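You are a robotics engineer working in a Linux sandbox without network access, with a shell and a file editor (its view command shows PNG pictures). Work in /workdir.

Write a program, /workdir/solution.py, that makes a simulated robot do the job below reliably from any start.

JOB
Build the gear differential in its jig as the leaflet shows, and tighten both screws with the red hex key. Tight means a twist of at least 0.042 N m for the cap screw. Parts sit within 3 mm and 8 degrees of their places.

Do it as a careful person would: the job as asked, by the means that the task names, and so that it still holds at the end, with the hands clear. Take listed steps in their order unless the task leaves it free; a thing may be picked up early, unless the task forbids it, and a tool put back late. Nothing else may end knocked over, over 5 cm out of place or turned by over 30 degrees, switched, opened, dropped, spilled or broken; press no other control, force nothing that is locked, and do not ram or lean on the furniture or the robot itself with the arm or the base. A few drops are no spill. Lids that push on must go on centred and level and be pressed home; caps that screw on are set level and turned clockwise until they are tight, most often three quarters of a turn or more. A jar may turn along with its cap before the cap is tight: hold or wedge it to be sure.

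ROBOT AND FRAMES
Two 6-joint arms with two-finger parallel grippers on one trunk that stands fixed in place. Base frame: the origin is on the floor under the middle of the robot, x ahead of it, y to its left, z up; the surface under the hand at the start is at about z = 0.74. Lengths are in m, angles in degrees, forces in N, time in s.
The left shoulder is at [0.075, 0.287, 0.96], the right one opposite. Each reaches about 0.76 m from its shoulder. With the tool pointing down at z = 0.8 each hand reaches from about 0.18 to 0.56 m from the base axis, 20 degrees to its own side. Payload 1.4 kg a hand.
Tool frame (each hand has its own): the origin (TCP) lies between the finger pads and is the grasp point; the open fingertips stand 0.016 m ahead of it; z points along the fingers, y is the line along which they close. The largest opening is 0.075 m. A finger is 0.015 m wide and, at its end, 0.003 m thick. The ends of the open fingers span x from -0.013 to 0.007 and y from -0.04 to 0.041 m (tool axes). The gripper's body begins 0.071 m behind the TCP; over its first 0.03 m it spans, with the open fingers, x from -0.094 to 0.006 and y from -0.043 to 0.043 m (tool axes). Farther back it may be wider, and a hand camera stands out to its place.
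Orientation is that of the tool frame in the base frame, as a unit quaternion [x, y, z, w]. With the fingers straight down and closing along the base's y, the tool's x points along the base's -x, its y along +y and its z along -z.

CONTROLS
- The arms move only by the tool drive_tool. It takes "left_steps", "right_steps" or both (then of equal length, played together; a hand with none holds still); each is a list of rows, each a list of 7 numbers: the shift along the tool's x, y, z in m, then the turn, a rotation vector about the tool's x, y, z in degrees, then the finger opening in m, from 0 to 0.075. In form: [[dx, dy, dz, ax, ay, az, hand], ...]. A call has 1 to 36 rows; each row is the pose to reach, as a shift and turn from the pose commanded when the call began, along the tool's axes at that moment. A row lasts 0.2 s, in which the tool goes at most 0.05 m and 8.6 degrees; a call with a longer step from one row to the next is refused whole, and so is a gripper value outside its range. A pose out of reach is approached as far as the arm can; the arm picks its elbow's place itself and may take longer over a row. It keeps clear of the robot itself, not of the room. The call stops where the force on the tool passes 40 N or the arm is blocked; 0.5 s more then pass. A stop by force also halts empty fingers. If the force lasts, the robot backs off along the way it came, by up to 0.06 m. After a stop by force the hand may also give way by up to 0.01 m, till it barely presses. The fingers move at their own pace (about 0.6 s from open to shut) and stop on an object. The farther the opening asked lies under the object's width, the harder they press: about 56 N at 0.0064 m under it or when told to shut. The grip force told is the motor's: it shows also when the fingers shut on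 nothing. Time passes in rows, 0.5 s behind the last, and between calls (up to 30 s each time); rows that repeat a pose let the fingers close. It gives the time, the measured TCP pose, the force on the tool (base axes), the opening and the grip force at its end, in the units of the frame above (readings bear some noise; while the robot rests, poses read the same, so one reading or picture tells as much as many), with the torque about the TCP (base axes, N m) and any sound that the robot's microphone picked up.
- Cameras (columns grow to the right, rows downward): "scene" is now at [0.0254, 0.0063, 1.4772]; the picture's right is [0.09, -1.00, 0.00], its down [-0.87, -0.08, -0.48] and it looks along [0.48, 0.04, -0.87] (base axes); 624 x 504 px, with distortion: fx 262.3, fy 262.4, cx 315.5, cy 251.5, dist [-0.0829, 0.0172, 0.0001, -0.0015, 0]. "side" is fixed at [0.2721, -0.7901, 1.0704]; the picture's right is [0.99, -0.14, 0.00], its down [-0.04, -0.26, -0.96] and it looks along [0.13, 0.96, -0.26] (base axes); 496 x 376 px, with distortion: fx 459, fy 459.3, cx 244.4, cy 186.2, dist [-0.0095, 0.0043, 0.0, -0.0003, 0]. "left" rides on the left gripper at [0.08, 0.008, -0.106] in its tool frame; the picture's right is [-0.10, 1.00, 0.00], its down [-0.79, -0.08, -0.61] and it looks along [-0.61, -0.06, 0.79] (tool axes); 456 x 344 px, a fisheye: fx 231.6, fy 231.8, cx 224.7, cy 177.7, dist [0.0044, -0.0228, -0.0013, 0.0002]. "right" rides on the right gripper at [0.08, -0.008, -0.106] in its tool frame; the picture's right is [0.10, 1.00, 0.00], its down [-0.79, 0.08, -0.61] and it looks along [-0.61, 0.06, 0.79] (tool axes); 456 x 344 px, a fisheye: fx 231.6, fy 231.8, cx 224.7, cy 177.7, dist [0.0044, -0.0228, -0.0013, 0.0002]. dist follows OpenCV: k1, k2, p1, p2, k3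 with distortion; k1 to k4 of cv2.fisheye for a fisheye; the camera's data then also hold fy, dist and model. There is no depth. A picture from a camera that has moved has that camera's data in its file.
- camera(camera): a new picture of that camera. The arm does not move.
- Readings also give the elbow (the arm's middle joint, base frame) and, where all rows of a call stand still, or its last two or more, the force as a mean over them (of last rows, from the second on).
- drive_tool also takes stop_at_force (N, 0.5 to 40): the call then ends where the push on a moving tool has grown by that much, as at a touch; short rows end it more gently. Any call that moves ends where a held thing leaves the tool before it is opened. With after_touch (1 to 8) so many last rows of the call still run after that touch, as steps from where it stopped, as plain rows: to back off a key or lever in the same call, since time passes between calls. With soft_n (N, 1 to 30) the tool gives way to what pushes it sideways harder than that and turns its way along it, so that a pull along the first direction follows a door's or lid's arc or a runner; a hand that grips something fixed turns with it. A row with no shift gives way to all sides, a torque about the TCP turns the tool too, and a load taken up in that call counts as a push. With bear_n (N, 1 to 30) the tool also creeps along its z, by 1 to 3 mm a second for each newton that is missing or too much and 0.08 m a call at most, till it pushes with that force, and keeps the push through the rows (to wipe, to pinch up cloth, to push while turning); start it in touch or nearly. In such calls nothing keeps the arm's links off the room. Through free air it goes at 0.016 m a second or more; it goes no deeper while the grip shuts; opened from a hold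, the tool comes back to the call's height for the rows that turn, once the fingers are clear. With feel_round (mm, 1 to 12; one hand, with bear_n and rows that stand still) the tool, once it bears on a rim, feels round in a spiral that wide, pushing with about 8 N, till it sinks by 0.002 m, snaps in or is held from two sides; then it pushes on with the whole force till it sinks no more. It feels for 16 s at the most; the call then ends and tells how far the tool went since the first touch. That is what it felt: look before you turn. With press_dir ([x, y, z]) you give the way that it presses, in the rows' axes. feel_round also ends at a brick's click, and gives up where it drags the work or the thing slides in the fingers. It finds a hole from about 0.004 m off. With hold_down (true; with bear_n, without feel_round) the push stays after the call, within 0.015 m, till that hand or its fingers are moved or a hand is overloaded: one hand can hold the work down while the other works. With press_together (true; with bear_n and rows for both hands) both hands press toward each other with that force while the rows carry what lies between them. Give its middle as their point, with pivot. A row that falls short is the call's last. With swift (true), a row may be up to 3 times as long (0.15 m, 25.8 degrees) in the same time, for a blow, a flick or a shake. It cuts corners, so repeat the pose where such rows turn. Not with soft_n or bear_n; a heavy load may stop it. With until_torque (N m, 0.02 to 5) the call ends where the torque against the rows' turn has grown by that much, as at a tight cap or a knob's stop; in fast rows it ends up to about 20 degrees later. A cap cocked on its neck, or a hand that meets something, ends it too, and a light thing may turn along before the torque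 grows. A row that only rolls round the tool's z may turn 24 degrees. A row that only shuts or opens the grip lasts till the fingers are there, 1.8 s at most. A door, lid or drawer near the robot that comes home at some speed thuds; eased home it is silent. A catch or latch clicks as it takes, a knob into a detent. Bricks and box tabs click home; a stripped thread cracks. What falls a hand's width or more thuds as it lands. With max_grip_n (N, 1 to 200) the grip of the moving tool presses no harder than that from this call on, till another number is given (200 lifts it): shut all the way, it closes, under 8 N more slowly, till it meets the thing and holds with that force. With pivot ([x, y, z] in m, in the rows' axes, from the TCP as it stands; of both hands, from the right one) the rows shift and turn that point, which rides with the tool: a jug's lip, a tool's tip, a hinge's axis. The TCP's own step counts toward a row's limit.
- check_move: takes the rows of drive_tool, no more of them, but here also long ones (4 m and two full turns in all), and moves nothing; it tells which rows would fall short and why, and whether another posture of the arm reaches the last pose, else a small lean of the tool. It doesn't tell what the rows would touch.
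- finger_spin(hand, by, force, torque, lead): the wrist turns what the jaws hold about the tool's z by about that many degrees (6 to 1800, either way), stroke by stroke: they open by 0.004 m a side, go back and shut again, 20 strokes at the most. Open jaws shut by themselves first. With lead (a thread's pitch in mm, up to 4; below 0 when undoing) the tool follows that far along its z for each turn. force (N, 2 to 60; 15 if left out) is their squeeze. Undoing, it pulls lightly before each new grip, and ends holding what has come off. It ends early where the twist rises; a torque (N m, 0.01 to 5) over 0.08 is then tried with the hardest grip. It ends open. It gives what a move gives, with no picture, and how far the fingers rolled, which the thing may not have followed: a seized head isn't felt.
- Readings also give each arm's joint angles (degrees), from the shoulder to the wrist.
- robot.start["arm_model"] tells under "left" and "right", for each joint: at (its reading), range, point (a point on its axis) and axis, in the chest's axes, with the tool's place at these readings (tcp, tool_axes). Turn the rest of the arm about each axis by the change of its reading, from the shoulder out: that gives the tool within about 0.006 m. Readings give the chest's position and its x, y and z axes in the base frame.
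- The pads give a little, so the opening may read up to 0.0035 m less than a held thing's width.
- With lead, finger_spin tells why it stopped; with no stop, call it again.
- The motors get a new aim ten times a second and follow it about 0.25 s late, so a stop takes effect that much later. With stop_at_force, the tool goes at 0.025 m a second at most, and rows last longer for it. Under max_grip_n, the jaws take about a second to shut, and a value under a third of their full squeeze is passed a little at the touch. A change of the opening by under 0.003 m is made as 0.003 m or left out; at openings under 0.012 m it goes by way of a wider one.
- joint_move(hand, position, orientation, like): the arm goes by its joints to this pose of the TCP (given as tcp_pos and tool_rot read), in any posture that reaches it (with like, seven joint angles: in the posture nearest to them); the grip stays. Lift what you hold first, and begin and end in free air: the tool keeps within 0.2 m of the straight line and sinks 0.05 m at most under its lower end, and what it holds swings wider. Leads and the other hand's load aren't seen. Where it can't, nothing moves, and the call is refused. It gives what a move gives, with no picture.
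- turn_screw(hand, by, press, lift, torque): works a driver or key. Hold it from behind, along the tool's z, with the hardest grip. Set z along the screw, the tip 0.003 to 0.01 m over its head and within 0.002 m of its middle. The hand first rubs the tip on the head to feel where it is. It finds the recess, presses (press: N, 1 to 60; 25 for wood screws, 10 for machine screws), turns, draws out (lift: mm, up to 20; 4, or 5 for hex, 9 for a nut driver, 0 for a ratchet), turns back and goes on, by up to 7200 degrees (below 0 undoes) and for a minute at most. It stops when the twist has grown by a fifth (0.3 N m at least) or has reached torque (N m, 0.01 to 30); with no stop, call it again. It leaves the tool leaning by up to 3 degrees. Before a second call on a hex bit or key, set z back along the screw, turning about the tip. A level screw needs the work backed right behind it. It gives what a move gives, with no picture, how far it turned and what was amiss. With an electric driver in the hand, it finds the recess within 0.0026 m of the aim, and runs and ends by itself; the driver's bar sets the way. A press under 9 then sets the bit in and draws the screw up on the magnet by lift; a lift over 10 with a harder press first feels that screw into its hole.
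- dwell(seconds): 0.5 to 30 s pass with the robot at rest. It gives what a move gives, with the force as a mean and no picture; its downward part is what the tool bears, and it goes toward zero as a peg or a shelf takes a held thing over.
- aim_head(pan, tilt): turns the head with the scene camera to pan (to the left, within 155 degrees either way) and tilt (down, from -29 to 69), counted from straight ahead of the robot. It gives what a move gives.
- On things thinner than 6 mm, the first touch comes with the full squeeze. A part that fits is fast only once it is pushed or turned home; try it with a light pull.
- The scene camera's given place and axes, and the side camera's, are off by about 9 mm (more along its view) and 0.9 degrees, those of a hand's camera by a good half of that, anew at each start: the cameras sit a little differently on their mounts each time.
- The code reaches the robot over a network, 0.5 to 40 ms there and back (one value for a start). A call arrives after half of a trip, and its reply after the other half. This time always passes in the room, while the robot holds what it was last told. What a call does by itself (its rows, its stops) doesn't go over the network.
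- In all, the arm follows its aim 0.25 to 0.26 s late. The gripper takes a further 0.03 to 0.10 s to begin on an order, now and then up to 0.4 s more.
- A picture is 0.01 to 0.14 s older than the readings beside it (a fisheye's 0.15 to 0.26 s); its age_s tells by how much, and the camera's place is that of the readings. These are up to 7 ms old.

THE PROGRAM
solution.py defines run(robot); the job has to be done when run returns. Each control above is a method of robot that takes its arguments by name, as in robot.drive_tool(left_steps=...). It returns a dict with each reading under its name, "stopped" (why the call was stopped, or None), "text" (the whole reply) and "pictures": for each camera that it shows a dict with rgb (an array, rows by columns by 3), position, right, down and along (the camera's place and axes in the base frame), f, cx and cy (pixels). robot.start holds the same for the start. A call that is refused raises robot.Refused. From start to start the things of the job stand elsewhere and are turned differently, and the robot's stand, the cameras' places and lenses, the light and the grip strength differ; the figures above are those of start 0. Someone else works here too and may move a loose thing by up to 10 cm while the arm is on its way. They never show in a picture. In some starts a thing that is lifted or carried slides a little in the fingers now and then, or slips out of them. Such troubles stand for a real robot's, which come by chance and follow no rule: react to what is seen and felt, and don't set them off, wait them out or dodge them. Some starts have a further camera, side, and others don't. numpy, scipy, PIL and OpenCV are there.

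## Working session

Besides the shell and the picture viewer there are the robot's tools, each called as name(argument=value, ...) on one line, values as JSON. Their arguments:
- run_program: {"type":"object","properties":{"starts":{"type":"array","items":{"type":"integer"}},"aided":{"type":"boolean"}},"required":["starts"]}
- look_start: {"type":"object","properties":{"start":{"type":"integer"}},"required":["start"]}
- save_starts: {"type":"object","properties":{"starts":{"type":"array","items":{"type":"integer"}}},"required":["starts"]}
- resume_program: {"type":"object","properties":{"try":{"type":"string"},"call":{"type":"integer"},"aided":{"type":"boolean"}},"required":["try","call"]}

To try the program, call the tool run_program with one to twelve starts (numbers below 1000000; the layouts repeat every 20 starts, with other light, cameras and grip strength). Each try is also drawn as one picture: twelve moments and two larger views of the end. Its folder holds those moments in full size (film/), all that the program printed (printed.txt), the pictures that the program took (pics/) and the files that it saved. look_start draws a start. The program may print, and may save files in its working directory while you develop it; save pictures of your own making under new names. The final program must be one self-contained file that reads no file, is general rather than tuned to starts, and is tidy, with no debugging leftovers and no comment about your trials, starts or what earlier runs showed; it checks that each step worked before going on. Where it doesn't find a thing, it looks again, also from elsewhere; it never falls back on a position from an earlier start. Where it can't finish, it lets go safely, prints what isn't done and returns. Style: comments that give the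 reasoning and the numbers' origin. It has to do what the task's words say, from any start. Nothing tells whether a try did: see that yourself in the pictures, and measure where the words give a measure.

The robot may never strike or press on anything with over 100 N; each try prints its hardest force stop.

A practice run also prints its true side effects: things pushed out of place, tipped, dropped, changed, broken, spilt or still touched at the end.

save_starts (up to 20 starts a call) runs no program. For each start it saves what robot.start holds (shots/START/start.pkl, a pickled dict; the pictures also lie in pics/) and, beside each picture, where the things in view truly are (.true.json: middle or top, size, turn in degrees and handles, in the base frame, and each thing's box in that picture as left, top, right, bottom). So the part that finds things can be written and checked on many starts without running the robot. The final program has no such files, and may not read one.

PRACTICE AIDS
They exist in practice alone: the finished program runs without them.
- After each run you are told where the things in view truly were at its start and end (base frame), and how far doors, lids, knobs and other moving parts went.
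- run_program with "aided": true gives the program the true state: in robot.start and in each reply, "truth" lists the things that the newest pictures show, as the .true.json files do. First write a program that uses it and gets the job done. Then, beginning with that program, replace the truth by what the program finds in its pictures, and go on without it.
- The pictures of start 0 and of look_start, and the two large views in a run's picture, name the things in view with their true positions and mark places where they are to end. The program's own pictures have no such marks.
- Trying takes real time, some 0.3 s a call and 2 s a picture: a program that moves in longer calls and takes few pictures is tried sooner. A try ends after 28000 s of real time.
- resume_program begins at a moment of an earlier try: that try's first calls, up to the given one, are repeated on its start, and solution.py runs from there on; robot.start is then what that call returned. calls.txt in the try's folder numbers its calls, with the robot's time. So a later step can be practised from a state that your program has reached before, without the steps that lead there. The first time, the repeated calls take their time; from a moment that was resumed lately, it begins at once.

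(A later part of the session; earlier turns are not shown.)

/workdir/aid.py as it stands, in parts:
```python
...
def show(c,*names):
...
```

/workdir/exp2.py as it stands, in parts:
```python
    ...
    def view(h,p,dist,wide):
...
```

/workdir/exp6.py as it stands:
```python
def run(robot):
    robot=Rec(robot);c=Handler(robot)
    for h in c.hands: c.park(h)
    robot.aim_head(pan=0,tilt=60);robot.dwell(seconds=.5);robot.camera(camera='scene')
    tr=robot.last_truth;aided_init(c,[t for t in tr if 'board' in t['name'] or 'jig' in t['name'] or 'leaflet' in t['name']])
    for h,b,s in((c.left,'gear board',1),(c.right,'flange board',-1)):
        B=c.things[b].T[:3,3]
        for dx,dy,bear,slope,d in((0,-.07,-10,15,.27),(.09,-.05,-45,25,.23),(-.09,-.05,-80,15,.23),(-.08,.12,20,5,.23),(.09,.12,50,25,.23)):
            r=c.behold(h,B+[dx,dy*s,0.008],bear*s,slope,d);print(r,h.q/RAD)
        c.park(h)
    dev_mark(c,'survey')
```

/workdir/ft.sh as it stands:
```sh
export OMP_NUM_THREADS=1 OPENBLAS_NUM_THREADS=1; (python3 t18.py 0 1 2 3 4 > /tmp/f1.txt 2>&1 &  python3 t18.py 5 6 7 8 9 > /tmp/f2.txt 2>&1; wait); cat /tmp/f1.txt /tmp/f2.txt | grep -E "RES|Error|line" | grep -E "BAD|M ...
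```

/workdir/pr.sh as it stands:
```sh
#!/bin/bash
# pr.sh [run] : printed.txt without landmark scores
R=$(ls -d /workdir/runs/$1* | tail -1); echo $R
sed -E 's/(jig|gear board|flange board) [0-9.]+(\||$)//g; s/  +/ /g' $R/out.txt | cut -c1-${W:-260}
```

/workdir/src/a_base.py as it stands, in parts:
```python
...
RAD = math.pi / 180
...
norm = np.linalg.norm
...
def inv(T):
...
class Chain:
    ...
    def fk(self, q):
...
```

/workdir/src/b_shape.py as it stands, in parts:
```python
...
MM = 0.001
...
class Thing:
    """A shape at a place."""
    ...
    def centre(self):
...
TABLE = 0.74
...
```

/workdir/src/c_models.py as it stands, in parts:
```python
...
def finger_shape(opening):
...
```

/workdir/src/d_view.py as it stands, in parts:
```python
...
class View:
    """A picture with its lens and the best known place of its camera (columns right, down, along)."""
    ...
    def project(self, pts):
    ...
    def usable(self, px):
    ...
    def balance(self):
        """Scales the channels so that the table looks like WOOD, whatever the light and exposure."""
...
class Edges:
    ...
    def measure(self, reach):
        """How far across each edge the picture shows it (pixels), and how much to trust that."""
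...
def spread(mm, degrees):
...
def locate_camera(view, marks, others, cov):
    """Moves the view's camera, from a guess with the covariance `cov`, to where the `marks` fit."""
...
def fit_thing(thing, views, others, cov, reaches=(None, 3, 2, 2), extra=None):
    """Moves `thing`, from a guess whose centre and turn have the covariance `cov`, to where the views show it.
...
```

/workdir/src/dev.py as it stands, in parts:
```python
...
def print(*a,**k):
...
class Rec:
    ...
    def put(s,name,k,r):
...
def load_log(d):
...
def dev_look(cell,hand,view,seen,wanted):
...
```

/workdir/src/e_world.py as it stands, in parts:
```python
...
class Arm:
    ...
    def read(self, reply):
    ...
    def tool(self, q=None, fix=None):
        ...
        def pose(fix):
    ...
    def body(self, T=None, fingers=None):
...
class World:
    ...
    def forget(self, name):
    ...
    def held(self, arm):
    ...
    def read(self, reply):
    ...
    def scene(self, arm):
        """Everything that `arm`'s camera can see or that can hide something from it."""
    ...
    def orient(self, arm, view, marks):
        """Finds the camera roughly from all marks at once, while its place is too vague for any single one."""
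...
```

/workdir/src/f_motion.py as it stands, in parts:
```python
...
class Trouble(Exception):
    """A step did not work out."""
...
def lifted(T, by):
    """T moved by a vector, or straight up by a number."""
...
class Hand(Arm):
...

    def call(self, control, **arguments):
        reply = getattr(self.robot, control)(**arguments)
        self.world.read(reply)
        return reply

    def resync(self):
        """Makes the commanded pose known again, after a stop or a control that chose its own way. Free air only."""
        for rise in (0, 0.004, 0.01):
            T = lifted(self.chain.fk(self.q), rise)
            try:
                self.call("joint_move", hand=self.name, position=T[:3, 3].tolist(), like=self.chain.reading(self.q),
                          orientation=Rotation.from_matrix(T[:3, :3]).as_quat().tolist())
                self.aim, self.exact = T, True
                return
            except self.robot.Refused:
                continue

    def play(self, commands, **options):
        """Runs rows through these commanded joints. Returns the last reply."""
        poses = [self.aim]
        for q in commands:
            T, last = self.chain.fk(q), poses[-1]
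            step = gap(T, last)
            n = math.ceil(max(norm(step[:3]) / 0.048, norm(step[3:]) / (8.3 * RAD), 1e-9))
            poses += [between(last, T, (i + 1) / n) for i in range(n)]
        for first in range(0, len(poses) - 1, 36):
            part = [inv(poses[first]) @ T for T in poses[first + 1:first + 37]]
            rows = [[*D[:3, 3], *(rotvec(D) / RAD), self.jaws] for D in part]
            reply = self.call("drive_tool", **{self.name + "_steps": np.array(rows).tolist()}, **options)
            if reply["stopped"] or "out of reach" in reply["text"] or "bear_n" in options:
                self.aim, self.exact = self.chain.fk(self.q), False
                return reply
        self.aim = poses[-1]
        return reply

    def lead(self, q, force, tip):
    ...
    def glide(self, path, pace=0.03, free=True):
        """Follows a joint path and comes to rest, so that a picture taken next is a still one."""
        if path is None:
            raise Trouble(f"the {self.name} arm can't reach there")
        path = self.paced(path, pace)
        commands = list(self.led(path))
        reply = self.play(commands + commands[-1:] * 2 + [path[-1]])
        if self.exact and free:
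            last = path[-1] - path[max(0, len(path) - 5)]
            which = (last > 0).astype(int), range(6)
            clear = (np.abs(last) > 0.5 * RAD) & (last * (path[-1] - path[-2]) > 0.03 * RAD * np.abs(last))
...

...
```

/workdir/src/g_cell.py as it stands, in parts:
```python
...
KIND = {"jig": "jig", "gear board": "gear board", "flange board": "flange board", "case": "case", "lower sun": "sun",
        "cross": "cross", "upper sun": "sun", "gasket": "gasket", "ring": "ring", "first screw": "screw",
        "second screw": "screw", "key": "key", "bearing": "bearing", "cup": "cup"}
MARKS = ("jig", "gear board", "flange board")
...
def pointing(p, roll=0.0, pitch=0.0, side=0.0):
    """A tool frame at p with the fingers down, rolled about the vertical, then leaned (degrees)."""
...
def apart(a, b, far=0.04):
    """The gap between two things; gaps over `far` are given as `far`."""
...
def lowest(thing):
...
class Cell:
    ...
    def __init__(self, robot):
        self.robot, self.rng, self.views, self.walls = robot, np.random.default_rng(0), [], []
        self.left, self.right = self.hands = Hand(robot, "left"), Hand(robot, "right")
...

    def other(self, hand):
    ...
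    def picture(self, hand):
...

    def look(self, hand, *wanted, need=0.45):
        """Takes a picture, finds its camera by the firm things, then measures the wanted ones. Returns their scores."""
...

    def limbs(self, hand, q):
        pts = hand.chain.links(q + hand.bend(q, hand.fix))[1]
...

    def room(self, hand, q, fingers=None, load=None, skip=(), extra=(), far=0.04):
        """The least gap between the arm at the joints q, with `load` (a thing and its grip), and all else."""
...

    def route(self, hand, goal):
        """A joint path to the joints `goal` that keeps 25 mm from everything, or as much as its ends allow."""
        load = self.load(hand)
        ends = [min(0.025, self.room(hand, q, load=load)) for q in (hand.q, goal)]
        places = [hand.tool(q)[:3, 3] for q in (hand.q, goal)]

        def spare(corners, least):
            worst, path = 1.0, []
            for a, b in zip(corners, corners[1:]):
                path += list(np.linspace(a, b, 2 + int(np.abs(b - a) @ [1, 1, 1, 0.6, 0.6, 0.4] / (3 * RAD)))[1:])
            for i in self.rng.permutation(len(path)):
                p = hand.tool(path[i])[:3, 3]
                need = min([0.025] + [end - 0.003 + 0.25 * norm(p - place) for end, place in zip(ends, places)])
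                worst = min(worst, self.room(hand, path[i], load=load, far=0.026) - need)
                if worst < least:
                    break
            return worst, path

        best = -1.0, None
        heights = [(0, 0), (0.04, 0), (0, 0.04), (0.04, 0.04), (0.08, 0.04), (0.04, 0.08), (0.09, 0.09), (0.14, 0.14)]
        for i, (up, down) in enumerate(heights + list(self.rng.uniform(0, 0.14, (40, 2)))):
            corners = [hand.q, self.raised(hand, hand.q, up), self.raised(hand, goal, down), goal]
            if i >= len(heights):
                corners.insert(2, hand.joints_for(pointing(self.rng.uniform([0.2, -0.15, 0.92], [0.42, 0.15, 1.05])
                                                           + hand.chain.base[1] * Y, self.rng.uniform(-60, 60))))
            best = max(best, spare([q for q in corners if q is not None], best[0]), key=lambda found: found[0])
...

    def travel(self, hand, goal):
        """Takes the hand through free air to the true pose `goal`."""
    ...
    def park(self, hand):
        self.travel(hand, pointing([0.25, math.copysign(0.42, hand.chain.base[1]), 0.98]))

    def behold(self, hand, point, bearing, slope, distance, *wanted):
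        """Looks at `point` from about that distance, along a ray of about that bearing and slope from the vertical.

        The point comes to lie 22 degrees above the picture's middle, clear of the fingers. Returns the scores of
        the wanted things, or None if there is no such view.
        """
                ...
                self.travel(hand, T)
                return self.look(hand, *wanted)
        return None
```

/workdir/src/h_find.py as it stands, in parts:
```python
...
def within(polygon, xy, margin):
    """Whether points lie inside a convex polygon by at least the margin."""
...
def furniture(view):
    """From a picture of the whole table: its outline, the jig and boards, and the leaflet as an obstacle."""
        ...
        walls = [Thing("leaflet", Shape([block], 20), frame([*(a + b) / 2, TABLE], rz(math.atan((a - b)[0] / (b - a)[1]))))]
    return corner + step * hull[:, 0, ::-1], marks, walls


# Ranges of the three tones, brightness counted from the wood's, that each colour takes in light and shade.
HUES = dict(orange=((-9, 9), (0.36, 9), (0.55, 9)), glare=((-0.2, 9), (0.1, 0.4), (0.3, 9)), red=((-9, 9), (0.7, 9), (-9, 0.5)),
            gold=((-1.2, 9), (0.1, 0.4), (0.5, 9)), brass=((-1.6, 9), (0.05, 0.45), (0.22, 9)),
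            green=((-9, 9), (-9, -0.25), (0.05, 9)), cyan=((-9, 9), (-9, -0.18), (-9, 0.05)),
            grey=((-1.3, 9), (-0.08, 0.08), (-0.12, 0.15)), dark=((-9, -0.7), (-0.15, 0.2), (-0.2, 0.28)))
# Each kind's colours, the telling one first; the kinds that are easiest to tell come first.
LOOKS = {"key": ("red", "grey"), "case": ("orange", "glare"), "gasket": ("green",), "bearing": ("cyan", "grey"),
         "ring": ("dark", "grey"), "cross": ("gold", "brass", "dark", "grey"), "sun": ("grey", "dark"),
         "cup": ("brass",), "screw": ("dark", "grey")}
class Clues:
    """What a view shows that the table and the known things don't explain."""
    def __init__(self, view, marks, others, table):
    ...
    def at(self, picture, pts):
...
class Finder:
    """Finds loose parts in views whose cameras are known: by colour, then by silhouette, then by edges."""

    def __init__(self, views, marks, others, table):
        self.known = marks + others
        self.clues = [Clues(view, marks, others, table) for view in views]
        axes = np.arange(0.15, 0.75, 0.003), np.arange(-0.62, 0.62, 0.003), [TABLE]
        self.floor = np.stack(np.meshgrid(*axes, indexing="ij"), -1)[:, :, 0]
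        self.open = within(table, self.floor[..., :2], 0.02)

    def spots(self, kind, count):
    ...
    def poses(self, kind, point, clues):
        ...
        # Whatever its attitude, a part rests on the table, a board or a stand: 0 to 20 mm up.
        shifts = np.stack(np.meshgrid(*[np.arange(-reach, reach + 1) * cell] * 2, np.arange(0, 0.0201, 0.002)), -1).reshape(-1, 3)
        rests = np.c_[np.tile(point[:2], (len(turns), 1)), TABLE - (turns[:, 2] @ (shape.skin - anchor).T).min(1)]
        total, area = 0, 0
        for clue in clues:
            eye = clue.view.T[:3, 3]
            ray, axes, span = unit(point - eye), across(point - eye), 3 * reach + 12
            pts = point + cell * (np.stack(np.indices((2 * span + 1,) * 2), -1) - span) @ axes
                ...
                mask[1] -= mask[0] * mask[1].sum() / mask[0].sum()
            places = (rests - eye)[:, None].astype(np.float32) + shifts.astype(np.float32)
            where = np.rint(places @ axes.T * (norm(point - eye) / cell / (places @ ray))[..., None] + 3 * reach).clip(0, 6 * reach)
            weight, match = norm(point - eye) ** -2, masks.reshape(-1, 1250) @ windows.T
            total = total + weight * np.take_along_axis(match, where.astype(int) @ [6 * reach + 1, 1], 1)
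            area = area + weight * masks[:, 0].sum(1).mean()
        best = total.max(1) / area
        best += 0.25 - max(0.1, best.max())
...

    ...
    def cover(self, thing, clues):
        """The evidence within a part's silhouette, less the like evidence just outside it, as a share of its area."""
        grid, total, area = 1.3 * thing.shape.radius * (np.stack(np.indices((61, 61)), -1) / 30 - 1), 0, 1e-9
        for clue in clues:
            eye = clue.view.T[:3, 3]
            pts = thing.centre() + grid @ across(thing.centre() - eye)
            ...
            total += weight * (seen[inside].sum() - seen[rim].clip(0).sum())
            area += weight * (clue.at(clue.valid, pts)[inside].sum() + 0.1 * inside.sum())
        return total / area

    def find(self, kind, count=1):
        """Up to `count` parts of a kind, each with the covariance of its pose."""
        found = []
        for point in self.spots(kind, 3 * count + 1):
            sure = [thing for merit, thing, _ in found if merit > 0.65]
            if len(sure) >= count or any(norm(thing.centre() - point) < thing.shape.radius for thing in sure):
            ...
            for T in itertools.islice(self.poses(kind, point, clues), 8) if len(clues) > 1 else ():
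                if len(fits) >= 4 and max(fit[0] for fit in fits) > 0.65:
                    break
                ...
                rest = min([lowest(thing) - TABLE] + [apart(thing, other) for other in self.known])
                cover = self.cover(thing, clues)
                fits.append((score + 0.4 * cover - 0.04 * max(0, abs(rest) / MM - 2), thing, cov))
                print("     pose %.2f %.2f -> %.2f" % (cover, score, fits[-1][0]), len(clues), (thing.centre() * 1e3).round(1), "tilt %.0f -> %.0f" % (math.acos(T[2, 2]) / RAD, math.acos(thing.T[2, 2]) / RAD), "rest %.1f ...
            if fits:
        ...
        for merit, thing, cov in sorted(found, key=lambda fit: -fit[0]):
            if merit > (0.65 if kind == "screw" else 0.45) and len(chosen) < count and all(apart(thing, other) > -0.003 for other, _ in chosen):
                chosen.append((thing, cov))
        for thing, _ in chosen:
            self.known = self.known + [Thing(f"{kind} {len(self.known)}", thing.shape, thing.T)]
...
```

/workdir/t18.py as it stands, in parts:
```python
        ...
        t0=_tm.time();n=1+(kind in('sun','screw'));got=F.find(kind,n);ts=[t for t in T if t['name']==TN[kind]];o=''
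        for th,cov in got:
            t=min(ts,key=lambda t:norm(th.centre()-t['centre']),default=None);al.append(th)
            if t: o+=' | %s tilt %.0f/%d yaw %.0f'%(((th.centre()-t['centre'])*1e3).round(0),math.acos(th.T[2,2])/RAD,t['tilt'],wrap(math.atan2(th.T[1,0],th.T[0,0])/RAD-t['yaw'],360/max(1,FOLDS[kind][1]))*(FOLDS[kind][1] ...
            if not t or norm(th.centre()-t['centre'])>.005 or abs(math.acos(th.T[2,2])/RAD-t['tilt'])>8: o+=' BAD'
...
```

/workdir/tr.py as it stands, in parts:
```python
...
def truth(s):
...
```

```bash
cd /workdir && W=330 ./pr.sh 016 | grep -v settle | head -30;  W=330 ./pr.sh 017 | grep -v settle | head -20; cat t16.py
```

```text
/workdir/runs/016_start1
plan first screw right -0.8 [ 32. 37. 105. 38. -3. -32.] [ 52. 54. 59. 67. -3. -36.] 0.022600000000000002
 look 294 right first screw 0.68 [ 0.3 2.2 -4.5 0.2 0.4 0. ] v2.6 m1
 look 296 right first screw 0.70 [ 0.3 1.4 -2.5 0. -0.2 -0. ] v0.7 m1
 look 298 right first screw 0.55 [ 0.4 1.3 -2.2 0.2 0. 0. ] v0.6 m2
 look 301 right first screw 0.69 [ 0.6 1.4 -2.4 0.1 -0. -0. ] v0.5 m1
gripped 0.0054 [-0.5 -0. 0.3 0.2 -0.3 0.1]
 look 304 right first screw 0.46 [ 0.9 0.9 -0.8 1.3 -1.5 0. ] v2.3 m2
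in hand 0.0054 [-0.2 -0.7 0.2 0.5 -1.2 0.1]
=== CHECKPOINT first screw held call 304 t 388.8 real 16 cpu 2
 look 306 right ring 0.60|case 0.33|first screw 0.45 [-0.1 0.6 -0.8 1.3 -0. -0. ] v0.8 m1
 look 308 right ring 0.55|case 0.23|first screw 0.28 [ 0. 0.4 -0.7 0.1 0.2 -0. ] v0.6 m0
 look 311 right ring 0.57|case 0.18|first screw 0.40 [-0. 0.4 -0.8 0.3 -0. -0. ] v0.6 m0
 look 312 right ring 0.57|case 0.19|first screw 0.37 [-0. 0.4 -0.7 0.3 0.2 -0. ] v0.6 m0
 HOVER [ 0.2 -0.2 11.5 0.1 -0. 0.1] F [0.9 0.8 1.4] open 0.0054
=== CHECKPOINT first screw hover call 312 t 398.1 real 28 cpu 4
 look 314 right ring 0.56|case 0.19|first screw 0.32 [-0.9 2.4 3.1 -3.3 0.7 -0. ] v2.4 m16
 AT [-1.1 -1.8 7.4 -0.2 0.1 -0.1] F [ 0.2 -1.5 1.9] open 0.0054
 look 316 right ring 0.55|case 0.17|first screw 0.42 [-0.7 3.3 2.4 -2.7 3. -0.1] v3.3 m10
 AT [-1.1 -1.6 7.1 -0.1 0.1 -0.1] F [-1.1 -1.2 3.3] open 0.0054
 look 318 right ring 0.55|case 0.12|first screw 0.42 [-1. 3.2 2.9 -2.1 2.5 -0. ] v4.1 m7
 AT [-1.2 -1.4 6.9 -0.1 0. -0.1] F [0.7 1.2 5.9] open 0.0054
 look 321 right ring 0.59|case 0.36|first screw 0.53 [ 0.2 0.1 -0.9 -0. 0.4 -0. ] v1.8 m0
 END [ 0.2 -0.1 -0.5 -0. 0.3 -0. ] F [-0.3 1.2 0.4] open 0.0144
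 TRUTH cap screw [359. 111. 743.] -14.0 83 [0.737, 0.748]
 TRUTH cap screw [ 293. -259. 757.] -130.0 0 [0.748, 0.766]
=== CHECKPOINT first screw call 322 t 409.6 real 50 cpu 5
plan second screw right -1.89 [ -2. 16. 139. 25. -3. 70.] [40. 45. 76. 59. -3. 42.] 0.022600000000000002
 look 326 right second screw 0.73 [ 0.7 -1.2 -5.7 -0.3 0.2 -0. ] v2.6 m2
 look 328 right second screw 0.63 [ 0.6 -1.2 -2.2 -0.2 0.4 -0. ] v0.8 m1
/workdir/runs/017_start1
 look 314 right ring 0.56|case 0.28|first screw 0.33 [-0. 0.6 -1. 0.3 0.3 -0. ] v0.6 m0
 AT [-0.5 -0.8 7.3 -0.1 0. -0. ] F [0. 0.4 1.2] open 0.0054
 [315 drive_tool] stopped in row 10 (right hand): it sank and bears again, or is held from two sides; the commanded pose is now the measured one | t: 416.1 ; the right tool went since the first touch: [0.0009, 0.0015, -0.0098] ; stopped in row 10 (right hand): it sank and bears again, or is held from two sides; the commanded pos
t: 416.1
left_tcp_pos: [0.2516, 0.4263, 0.9804]
left_tool_rot: [-0.006, 1.0, -0.002, 0.01]
left_ft_force: [-0.7, 0.6, 0.9]
left_mean force: [-0.12, -0.13, 0.0]
left_wrist_torque: [0.0, -0.01, 0.0]
left_opening: 0.0194
left_grip_force: 0.1
left_joint angles: [-28.8, -1.8, 0.0, 106.1, 74.9, 89.2, -28.1]
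left_elbow: [0.07, 0.306, 1.224]
right_tcp_pos: [0.3503, 0.0413, 0.8335]
right_tool_rot: [-0.695, 0.719, 0.012, -0.013]
right_ft_force: [0.1, -0.1, 2.3]
right_mean force: [-0.44, -0.15, 5.94]
right_wrist_torque: [0.07, 0.04, 0.0]
right_opening: 0.0054
from ds import *
from lib import _tm
ims=[]
for run in sorted(glob.glob('runs/012_*')):
    L=load_log(run);es=[e for e in L if 'scene' in (e[2].get('pictures') or {})];e=es[-1]
    v=View(e[2]['pictures']['scene']);v.balance();t0=_tm.time()
    try: table,marks,walls=furniture(v)
    except Trouble as x: print(run,x);continue
    from tr import truth;tr={t['name']:t for t in truth(int(run[-2:])%20)+e[2]['truth']}
    o=[]
    for m in marks:
        t=tr[[k for k in tr if m.name in k][0]];o.append('%s %.1f'%(((m.T[:2,3]-t['centre'][:2])*1e3).round(0),rotvec(m.T)[2]/RAD-t['yaw']-90))
    t=tr.get('differential leaflet',{'yaw':-90,'centre':[0,0,0]});R=rz((t['yaw']+90)*RAD);foot=np.array(t['centre'])+R@[-.096,0,0]
    print(run[-2:],o,'leaflet',((walls[0].T[:2,3]-foot[:2])*1e3).round(0),round(rotvec(walls[0].T)[2]/RAD-t['yaw']-90),walls[0].shape.hi[1],'%.1fs'%(_tm.time()-t0))
    im=overlay(v,marks+walls,k=1);cv2.polylines(im,[v.project(np.c_[table,np.full(len(table),TABLE)]).astype(np.int32)],True,(0,255,0));ims.append(im[60:400])
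mont(ims,"view/a.png",.75,3)
```

```bash
cd /workdir && cp -r src old/src_before_build && python3 - <<'E'
import re
p='src/h_find.py';s=open(p).read()
s=s.replace('''    def __init__(self, views, marks, others, table):
        self.known = marks + others
        self.clues = [Clues(view, marks, others, table) for view in views]
        axes = np.arange(0.15, 0.75, 0.003), np.arange(-0.62, 0.62, 0.003), [TABLE]
        self.floor = np.stack(np.meshgrid(*axes, indexing="ij"), -1)[:, :, 0]
        self.open = within(table, self.floor[..., :2], 0.02)
''','''    def __init__(self, views, marks, others, table, near=(0.45, 0), reach=0.62):
        self.known = marks + others
        self.clues = [Clues(view, marks, others, table) for view in views]
        x, y = (np.arange(c - reach, c + reach, 0.003) for c in near[:2])
        self.floor = np.stack(np.meshgrid(x[(x > 0.1) & (x < 0.78)], y, [TABLE], indexing="ij"), -1)[:, :, 0]
        self.open = within(table, self.floor[..., :2], 0.01)
''')
s=s.replace('''np.arange(0, 0.0201, 0.002)), -1)''','''np.arange(0, 0.0201, max(0.002, cell))), -1)''')
s=s.replace('''        total, area = 0, 0
        for clue in clues:
            eye = clue.view.T[:3, 3]
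            ray,''','''        total, area = np.zeros((len(turns), len(shifts)), np.float32), 0
        for clue in clues:
            eye = clue.view.T[:3, 3]
            ray,''')
s=s.replace('''            places = (rests - eye)[:, None].astype(np.float32) + shifts.astype(np.float32)
            where = np.rint(places @ axes.T * (norm(point - eye) / cell / (places @ ray))[..., None] + 3 * reach).clip(0, 6 * reach)
            weight, match = norm(point - eye) ** -2, masks.reshape(-1, 1250) @ windows.T
            total = total + weight * np.take_along_axis(match, where.astype(int) @ [6 * reach + 1, 1], 1)
            area = area + weight * masks[:, 0].sum(1).mean()
''','''            weight, seen_as = norm(point - eye) ** -2, np.r_[axes * norm(point - eye) / cell, [ray]]
            offsets = seen_as @ shifts.T
            for row, rest, match in zip(total, rests, masks.reshape(-1, 1250) @ windows.T):
                places = offsets + (seen_as @ (rest - eye))[:, None]
                u, v = (places[:2] / places[2] + 3 * reach + 0.5).astype(int).clip(0, 6 * reach)
                row += weight * match[u * (6 * reach + 1) + v]
            area += weight * masks[:, 0].sum(1).mean()
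''')
s=s.replace('''        """The evidence within a part's silhouette, less the like evidence just outside it, as a share of its area."""
        grid, total, area = 1.3 * thing.shape.radius * (np.stack(np.indices((61, 61)), -1) / 30 - 1), 0, 1e-9
''','''        """The evidence within a part's silhouette, less the like evidence just outside it, as a share of its
        area, and how many views' worth of that area is not hidden."""
        grid, total, area, shown = 1.3 * thing.shape.radius * (np.stack(np.indices((61, 61)), -1) / 30 - 1), 0, 1e-9, 0
''')
s=s.replace('''            area += weight * (clue.at(clue.valid, pts)[inside].sum() + 0.1 * inside.sum())
        return total / area
''','''            valid = clue.at(clue.valid, pts)[inside].sum()
            area, shown = area + weight * (valid + 0.1 * inside.sum()), shown + valid / (inside.sum() + 1)
        return total / area, shown
''')
s=s.replace('''"""Up to `count` parts of a kind, each with the covariance of its pose."""''','''"""Up to `count` parts of a kind, each with its merit (0.7 to 1.2 for true ones) and its pose's covariance."""''')
s=s.replace("in found if merit > 0.65]","in found if merit > 0.8]").replace("for fit in fits) > 0.65:","for fit in fits) > 0.75:")
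s=s.replace('''                cover = self.cover(thing, clues)
                fits.append((score + 0.4 * cover - 0.04 * max(0, abs(rest) / MM - 2), thing, cov))
''','''                cover, shown = self.cover(thing, clues)
                misfit = 0.04 * max(0, rest / MM - 2) + 0.08 * max(0, -rest / MM - 1.5)
                fits.append(((score + 0.4 * cover) * min(1, 0.5 + 0.2 * shown) - misfit, thing, cov))
''').replace('''len(clues), (thing.centre()''','''len(clues), round(shown, 1), (thing.centre()''')
s=s.replace('''all(apart(thing, other) > -0.003 for other, _ in chosen):
                chosen.append((thing, cov))
        for thing, _ in chosen:''','''all(apart(thing, c[1]) > -0.003 for c in chosen):
                chosen.append((merit, thing, cov))
        for _, thing, _ in chosen:''').replace('(0.65 if kind == "screw" else 0.45)','(0.6 if kind == "screw" else 0.45)')
open(p,'w').write(s)
p='t18.py';s=open(p).read()
s=s.replace("for th,cov in got:","for me,th,cov in got:").replace("o+=' | %s tilt","o+=' | %.2f'%me+' %s tilt")
open(p,'w').write(s)
E
cat > t16.py <<'E'
from ds import *
from lib import _tm
from tr import truth
for run in sorted(glob.glob('runs/012_*')):
    L=load_log(run);es=[e for e in L if 'scene' in (e[2].get('pictures') or {})];e=es[-1]
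    v=View(e[2]['pictures']['scene']);v.balance();tr={t['name']:t for t in truth(int(run[-2:])%20)+e[2]['truth']};o=[]
    for it in range(3):
        table,marks,walls=furniture(v)
        er=[(m.T[:2,3]-tr[[k for k in tr if m.name in k][0]]['centre'][:2])*1e3 for m in marks]
        o.append('%s %s %s'%(er[0].round(0),(er[1]-er[0]).round(0),(er[2]-er[0]).round(0)))
        rise=[]
        for b in marks[1:]:
            ray=b.centre()-v.T[:3,3];cov=spread(2,[.3,.3,1]);cov[:3,:3]+=np.outer(ray,ray)*.04**2
            fit_thing(b,[v],[],cov,(3,2,2));rise.append(b.T[2,3]-TABLE)
        o.append(str((np.array(rise)*1e3).round(0)));v.T=lifted(v.T,-np.mean(rise))
    print('R',run[-2:],*o)
E
python3 t16.py | grep "^R"
```

```text
R 22 [-9.  2.] [-1. -1.] [0. 2.] [-5. -9.] [-6.  2.] [-0.  1.] [ 1. -1.] [ 2. -3.] [-6.  2.] [-0.  1.] [ 1. -1.] [ 3. -3.]
R 23 [1. 7.] [1. 4.] [ 1. -3.] [11.  7.] [-2.  7.] [-0.  1.] [-0.  0.] [ 2. -2.] [-2.  7.] [-0.  1.] [-0.  0.] [ 2. -2.]
R 24 [10. -3.] [-0.  2.] [ 0. -2.] [5. 4.] [ 7. -3.] [-0.  0.] [ 1. -0.] [ 1. -1.] [ 7. -3.] [-0.  0.] [ 1. -0.] [ 1. -1.]
R 26 [ 15. -10.] [5. 6.] [-2. -5.] [16. 12.] [  6. -12.] [4. 1.] [-2. -0.] [ 2. -2.] [  6. -12.] [4. 1.] [-2. -0.] [ 2. -2.]
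R 27 [23. 17.] [7. 8.] [-3. -6.] [34. 23.] [10. 16.] [1. 2.] [-1.  2.] [ 6. -6.] [10. 16.] [1. 2.] [-1.  2.] [ 6. -6.]
R 29 [12. -7.] [2. 3.] [-0. -5.] [10. 10.] [ 6. -9.] [ 1. -0.] [-1. -1.] [-0.  0.] [ 6. -9.] [ 1. -0.] [-1. -1.] [-0.  0.]
R 31 [-3.  4.] [-2.  8.] [ 3. -4.] [16.  8.] [-8.  5.] [-3.  2.] [3. 0.] [ 4. -4.] [-8.  5.] [-3.  2.] [3. 0.] [ 4. -4.]
R 32 [-6.  7.] [ 1. -4.] [-4.  5.] [-12. -15.] [1. 6.] [3. 1.] [-3.  0.] [ 4. -2.] [1. 6.] [3. 1.] [-3.  0.] [ 3. -3.]
R 33 [-20.   8.] [1. 2.] [-1.  2.] [ 4. -7.] [-19.   8.] [1. 3.] [-1.  2.] [ 5. -5.] [-19.   7.] [1. 3.] [-1.  2.] [ 5. -5.]
R 35 [11.  3.] [-0.  9.] [ 1. -5.] [18. 11.] [4. 5.] [0. 2.] [-1.  0.] [ 3. -3.] [5. 5.] [0. 2.] [-1.  0.] [ 3. -3.]
R 37 [6. 2.] [1. 2.] [-1.  2.] [ 3. -5.] [7. 2.] [1. 2.] [-1.  1.] [ 4. -4.] [7. 2.] [1. 2.] [-1.  1.] [ 4. -4.]
R 38 [12.  6.] [-2.  4.] [ 1. -4.] [11.  9.] [6. 7.] [-2.  0.] [ 3. -1.] [ 1. -1.] [6. 7.] [-2.  0.] [ 3. -1.] [ 1. -1.]
```

```bash
cd /workdir && (bash ft.sh > /tmp/ft.out 2>&1 &) ; sleep 5; mv src/i_handle.py old/i_handle_old.py
cat > src/i_stock.py <<'E'


# ---------------------------------------------------------------------------- keeping track of the parts

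# Where each hand looks round its board, mirrored for the right one: offset (m), bearing, slope, distance.
SURVEY = ((0, -0.07, -10, 15, 0.27), (0.09, -0.05, -45, 25, 0.23), (-0.09, -0.05, -80, 15, 0.23),
          (-0.08, 0.09, 20, 5, 0.23), (0.07, 0.09, 50, 25, 0.23))
WIDER = ((0, -0.17, -60, 20, 0.22), (0.13, -0.17, -30, 25, 0.22), (-0.11, -0.14, -110, 15, 0.22), (0.14, 0.04, 0, 25, 0.2),
         (0, 0.16, 70, 20, 0.22), (-0.12, 0.05, 80, 10, 0.2), (0, 0, 40, 20, 0.2))
PRESENT = 0.2  # share of its edges that a part shows at its place; where it is not, less than 0.11 seem to show


class Stock(Cell):
    """Finds the fixtures and the parts, and finds parts again that have been moved or dropped."""

    def __init__(self, robot):
        super().__init__(robot)
        self.table, self.overview, self.last_seen = None, [], {}

    def find_furniture(self):
        for hand in self.hands:
            self.park(hand)
        for pan, tilt in ((0, 60), (0, 52), (15, 66), (-15, 56)):
            self.left.call("aim_head", pan=pan, tilt=tilt)
            self.left.call("dwell", seconds=0.6)
            view = View(self.robot.camera(camera="scene")["pictures"]["scene"])
            view.balance()
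            try:
                level(view, furniture(view)[1][1:])
                self.table, (jig, *boards), self.walls = furniture(view)
                break
            except Trouble as trouble:
                print(trouble)
        else:
            raise Trouble("the jig and the boards were not found")
        self.world.put(jig, spread(0.001, 0.001))
        for board in boards:
            self.world.put(board, spread([4, 4, 0.1], [0.02, 0.02, 2]))
        # The jig sets the frame, so the head camera's error, some 12 mm and a degree, is now the arms'.
        common = np.zeros((len(self.world.P), 6))
        for hand in self.hands:
            start = self.world.slot[hand.name].start + 6
            common[start:start + 6] = np.block([[np.eye(3), np.cross(np.eye(3), hand.chain.base - jig.centre()).T],
                                                [np.zeros((3, 3)), np.eye(3)]])
        self.world.P += common @ spread([12, 12, 0], [0, 0, 1.5]) @ common.T

    def survey(self, stations):
        """Looks over the table with both hands and adds the views to the overview."""
        for hand, side in ((self.left, 1), (self.right, -1)):
            board = max(MARKS[1:], key=lambda name: side * self.things[name].T[1, 3])
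            for x, y, bearing, slope, distance in stations:
                point = self.things[board].T[:3, 3] + [x, side * y, 0.008]
                self.overview += self.behold(hand, point, side * bearing, slope, distance)
            self.park(hand)
        # The first pictures were taken while the boards' places were still vague.
        for view in self.overview:
            before = view.T
            locate_camera(view, [self.things[name] for name in MARKS], self.walls, spread(2, 0.5))
            view.own, view.cache = [t.at(view.T @ inv(before) @ t.T) for t in view.own], {}

    def seek(self, names, views, *area):
        """Enters those of the named parts that the views show. Returns the merit of each that was found."""
        others = self.walls + [t for t in self.things.values() if t.name not in MARKS + tuple(names)]
        finder, merits = Finder(views, [self.things[name] for name in MARKS], others, self.table, *area), {}
        for kind in LOOKS:
            wanted = [name for name in KIND if name in names and KIND[name] == kind]
            found = finder.find(kind, len(wanted)) if wanted else []
            # Of the two suns, the one that is more head up goes in first.
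            for name, (merit, thing, cov) in zip(wanted, sorted(found, key=lambda fit: -fit[1].T[2, 2])):
                name = wanted[-1] if kind == "sun" and thing.T[2, 2] < -0.5 and wanted[-1] not in merits and len(found) == 1 else name
                self.world.put(Thing(name, thing.shape, thing.T), cov + spread(0.5, 0.7))
                merits[name], self.last_seen[name] = merit, thing.centre()
                dev_thing(self, name, "found %.2f" % merit)  #dev
        for view in views:
            view.cache = {}
        return merits

    def take_stock(self):
        self.find_furniture()
        for stations in (SURVEY, WIDER):
            self.survey(stations)
            self.seek([name for name in KIND if name not in self.things], self.overview)
            if len(self.things) == len(KIND):
                break

    def look_round(self, point, turns, slope, distance, *wanted):
        """Views of a point with the nearer hand, from bearings turned by `turns` from the arm's own."""
        hand = min(self.hands, key=lambda h: norm(h.chain.base - point))
        self.park(self.other(hand))
        ahead = math.atan2(*(point - hand.chain.base)[1::-1]) / RAD
        return sum((self.behold(hand, point, ahead + turn, slope, distance, *wanted) for turn in turns), [])

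    def hunt(self, name):
        """Looks for a part that is not at its place: nearby first, then all over the table."""
        self.world.forget(name)
        if name in self.last_seen:
            point = np.r_[self.last_seen[name][:2], TABLE + 0.01]
            views = self.look_round(point, (70, 25, -25, -70), 12, 0.25)
            if self.seek([name], views, point, 0.16).get(name, 0) > 0.6:
                self.overview = views
                return
            self.world.forget(name)
        self.overview = []
        for stations in (SURVEY, WIDER):
            self.survey(stations)
            if self.seek([name], self.overview):
                return
        raise Trouble(f"the {name} was not found")

    def study(self, name):
        """Finds a loose part's exact pose in close views."""
        for _ in range(3):
            if name not in self.things:
                self.hunt(name)
            thing = self.things[name]
            point = thing.centre()
            views = self.look_round(point, (-55, 55, 0), 25, 0.18, thing)
            score = max([view.scores.get(name) or 0 for view in views], default=0)
            if score > PRESENT:
                older = [view for view in self.overview if view.usable(view.project(point))]
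                views += sorted(older, key=lambda view: norm(view.T[:3, 3] - point))[:2]
            if self.seek([name], views, point, 0.018) or score > 2 * PRESENT:
                return self.things[name]
            self.world.forget(name)
        raise Trouble(f"the {name} can't be made out")
E
python3 - <<'E'
p='/workdir/src/h_find.py';s=open(p).read()
s=s.replace('''    return corner + step * hull[:, 0, ::-1], marks, walls
''','''    return corner + step * hull[:, 0, ::-1], marks, walls


def level(view, boards):
    """Corrects the camera's height, which is told too roughly for the scale, by the boards' known size."""
    for board in boards:
        ray, cov = board.centre() - view.T[:3, 3], spread(2, [0.3, 0.3, 1])
        cov[:3, :3] += np.outer(ray, ray) * 0.04 ** 2
        fit_thing(board, [view], [], cov, (3, 2, 2))
    view.T = lifted(view.T, TABLE - np.mean([board.T[2, 3] for board in boards]))
''')
open(p,'w').write(s)

p='/workdir/src/g_cell.py';s=open(p).read()
a=s.index('    def look(self');b=s.index('    def limbs(self')
s=s[:a]+'''    def look(self, hand, *wanted):
        """Takes a picture, finds its camera by the firm things, then measures the wanted ones. Returns the view."""
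        view, world = self.picture(hand), self.world
        eye = world.slot[hand.name].start + 12
        if world.P.diagonal()[eye:eye + 3].max() > (0.6 * MM) ** 2 and not world.held(hand):
            world.measure(hand, view, hand.body()[0], 0.4)
        firm = [self.things[name] for name in self.firm if self.things[name] not in wanted]
        firm.sort(key=lambda t: norm(t.centre() - view.T[:3, 3]) / math.sqrt(t.shape.radius))
        view.T, view.scores = hand.tool() @ hand.eye(), {}
        view.last = {}  #dev
        if world.orient(hand, view, firm):
            for thing in firm + list(wanted):
                if thing.name in MARKS or thing in wanted or norm(thing.centre() - view.T[:3, 3]) < 0.26:
                    world.last = None  #dev
                    view.scores[thing.name] = world.measure(hand, view, thing, 0.28 if thing in wanted else 0.42)
                    view.last[thing.name] = world.last  #dev
        view.T, view.own = hand.tool() @ hand.eye(), world.scene(hand)[len(self.things):]
        view.cache, view.steady = {}, any((view.scores.get(t.name) or 0) >= 0.42 for t in firm)
        dev_look(self, hand, view, wanted)  #dev
        return view

'''+s[b:]
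s=s.replace("self.robot, self.rng, self.views, self.walls = robot, np.random.default_rng(0), [], []","self.robot, self.rng, self.walls = robot, np.random.default_rng(0), []")
a=s.index('    def route(self');b=s.index('        best = -1.0, None')
s=s[:a]+'''    def route(self, hand, goal):
        """A joint path to the joints `goal` that keeps 25 mm from everything, or as much as its ends allow.

        It also keeps 60 mm over the table, above any part that is not where it was last seen.
        """
        load = self.load(hand)
        fingers = None if load else finger_shape(max(hand.opening, hand.jaws))
        ends = [min(0.025, self.room(hand, q, fingers, load)) for q in (hand.q, goal)]
        places = [hand.tool(q)[:3, 3] for q in (hand.q, goal)]
        ceiling = TABLE + 0.06 + max(0.016, places[0][2] - lowest(load[0]) if load else 0)

        def spare(corners, least):
            worst, path = 1.0, []
            for a, b in zip(corners, corners[1:]):
                path += list(np.linspace(a, b, 2 + int(np.abs(b - a) @ [1, 1, 1, 0.6, 0.6, 0.4] / (3 * RAD)))[1:])
            for i in self.rng.permutation(len(path)):
                p = hand.tool(path[i])[:3, 3]
                need = min([0.025] + [end - 0.003 + 0.25 * norm(p - place) for end, place in zip(ends, places)])
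                height = min([ceiling] + [place[2] - 0.003 + 0.5 * norm((p - place)[:2]) for place in places])
                worst = min(worst, self.room(hand, path[i], fingers, load, far=0.026) - need, (p[2] - height) / 3)
                if worst < least:
                    break
            return worst, path

'''+s[b:]
s=s.replace('''        self.travel(hand, pointing([0.25, math.copysign(0.42, hand.chain.base[1]), 0.98]))
''','''        place = pointing([0.25, math.copysign(0.42, hand.chain.base[1]), 0.98])
        if norm(hand.tool()[:3, 3] - place[:3, 3]) > 0.04:
            self.travel(hand, place)
''')
s=s.replace('''clear of the fingers. Returns the scores of
        the wanted things, or None if there is no such view.''','''clear of the fingers. Returns the view in a
        list, which is empty if there is no such view or its camera's place stays unknown.''')
s=s.replace('''                return self.look(hand, *wanted)
        return None''','''                view = self.look(hand, *wanted)
                return [view] * view.steady
        return []''')
open(p,'w').write(s)

p='/workdir/src/f_motion.py';s=open(p).read()
s=s.replace('''        reply = self.play(commands + commands[-1:] * 2 + [path[-1]])
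        if self.exact''','''        reply = self.play(commands + commands[-1:] * 2 + [path[-1]])
        if self.exact''')
s=s.replace('''            if reply["stopped"] or "out of reach" in reply["text"] or "bear_n" in options:
                self.aim, self.exact = self.chain.fk(self.q), False
                return reply
''','''            if reply["stopped"] or "out of reach" in reply["text"] or "bear_n" in options:
                self.aim, self.exact = self.chain.fk(self.q), False
                if reply["stopped"] and "bear_n" not in options:
                    raise Trouble(reply["stopped"])
                return reply
''')
s=s.replace('''    def call(self, control, **arguments):
        reply = getattr(self.robot, control)(**arguments)
''','''    def call(self, control, **arguments):
        try:
            reply = getattr(self.robot, control)(**arguments)
        except self.robot.Refused as refusal:
            raise Trouble(str(refusal))
''').replace("            except self.robot.Refused:\n                continue","            except Trouble:\n                continue")
open(p,'w').write(s)
E
grep -n "ceiling\|usable" src/g_cell.py | head; sleep 200; cat /tmp/ft.out; grep RES /tmp/f1.txt /tmp/f2.txt | awk '{print $3,$5}' | sort | awk '{a[$1]=a[$1]" "$2} END{for(k in a)print k,a[k]}'
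```

```text
120:        ceiling = TABLE + 0.06 + max(0.016, places[0][2] - lowest(load[0]) if load else 0)
129:                height = min([ceiling] + [place[2] - 0.003 + 0.5 * norm((p - place)[:2]) for place in places])
cross  0.70 0.77 0.87 0.92 0.92 0.93
key  0.75 0.77 0.87 0.87 0.89 0.90 0.92
gasket  1.05 1.06 1.08 1.10 1.11 1.13
ring  0.82 1.03 1.10 1.16 1.17 1.18
bearing  0.89 0.91 0.94 0.96 0.97 1.00
sun  0.79 0.89 0.89 0.92 0.97 1.03
cup  0.65 0.68 0.74 0.85 0.88 1.09
case  0.79 0.84 0.88 0.93 0.94 0.97 1.00
screw  1.04 1.06 1.08 1.10 1.17 1.18
```

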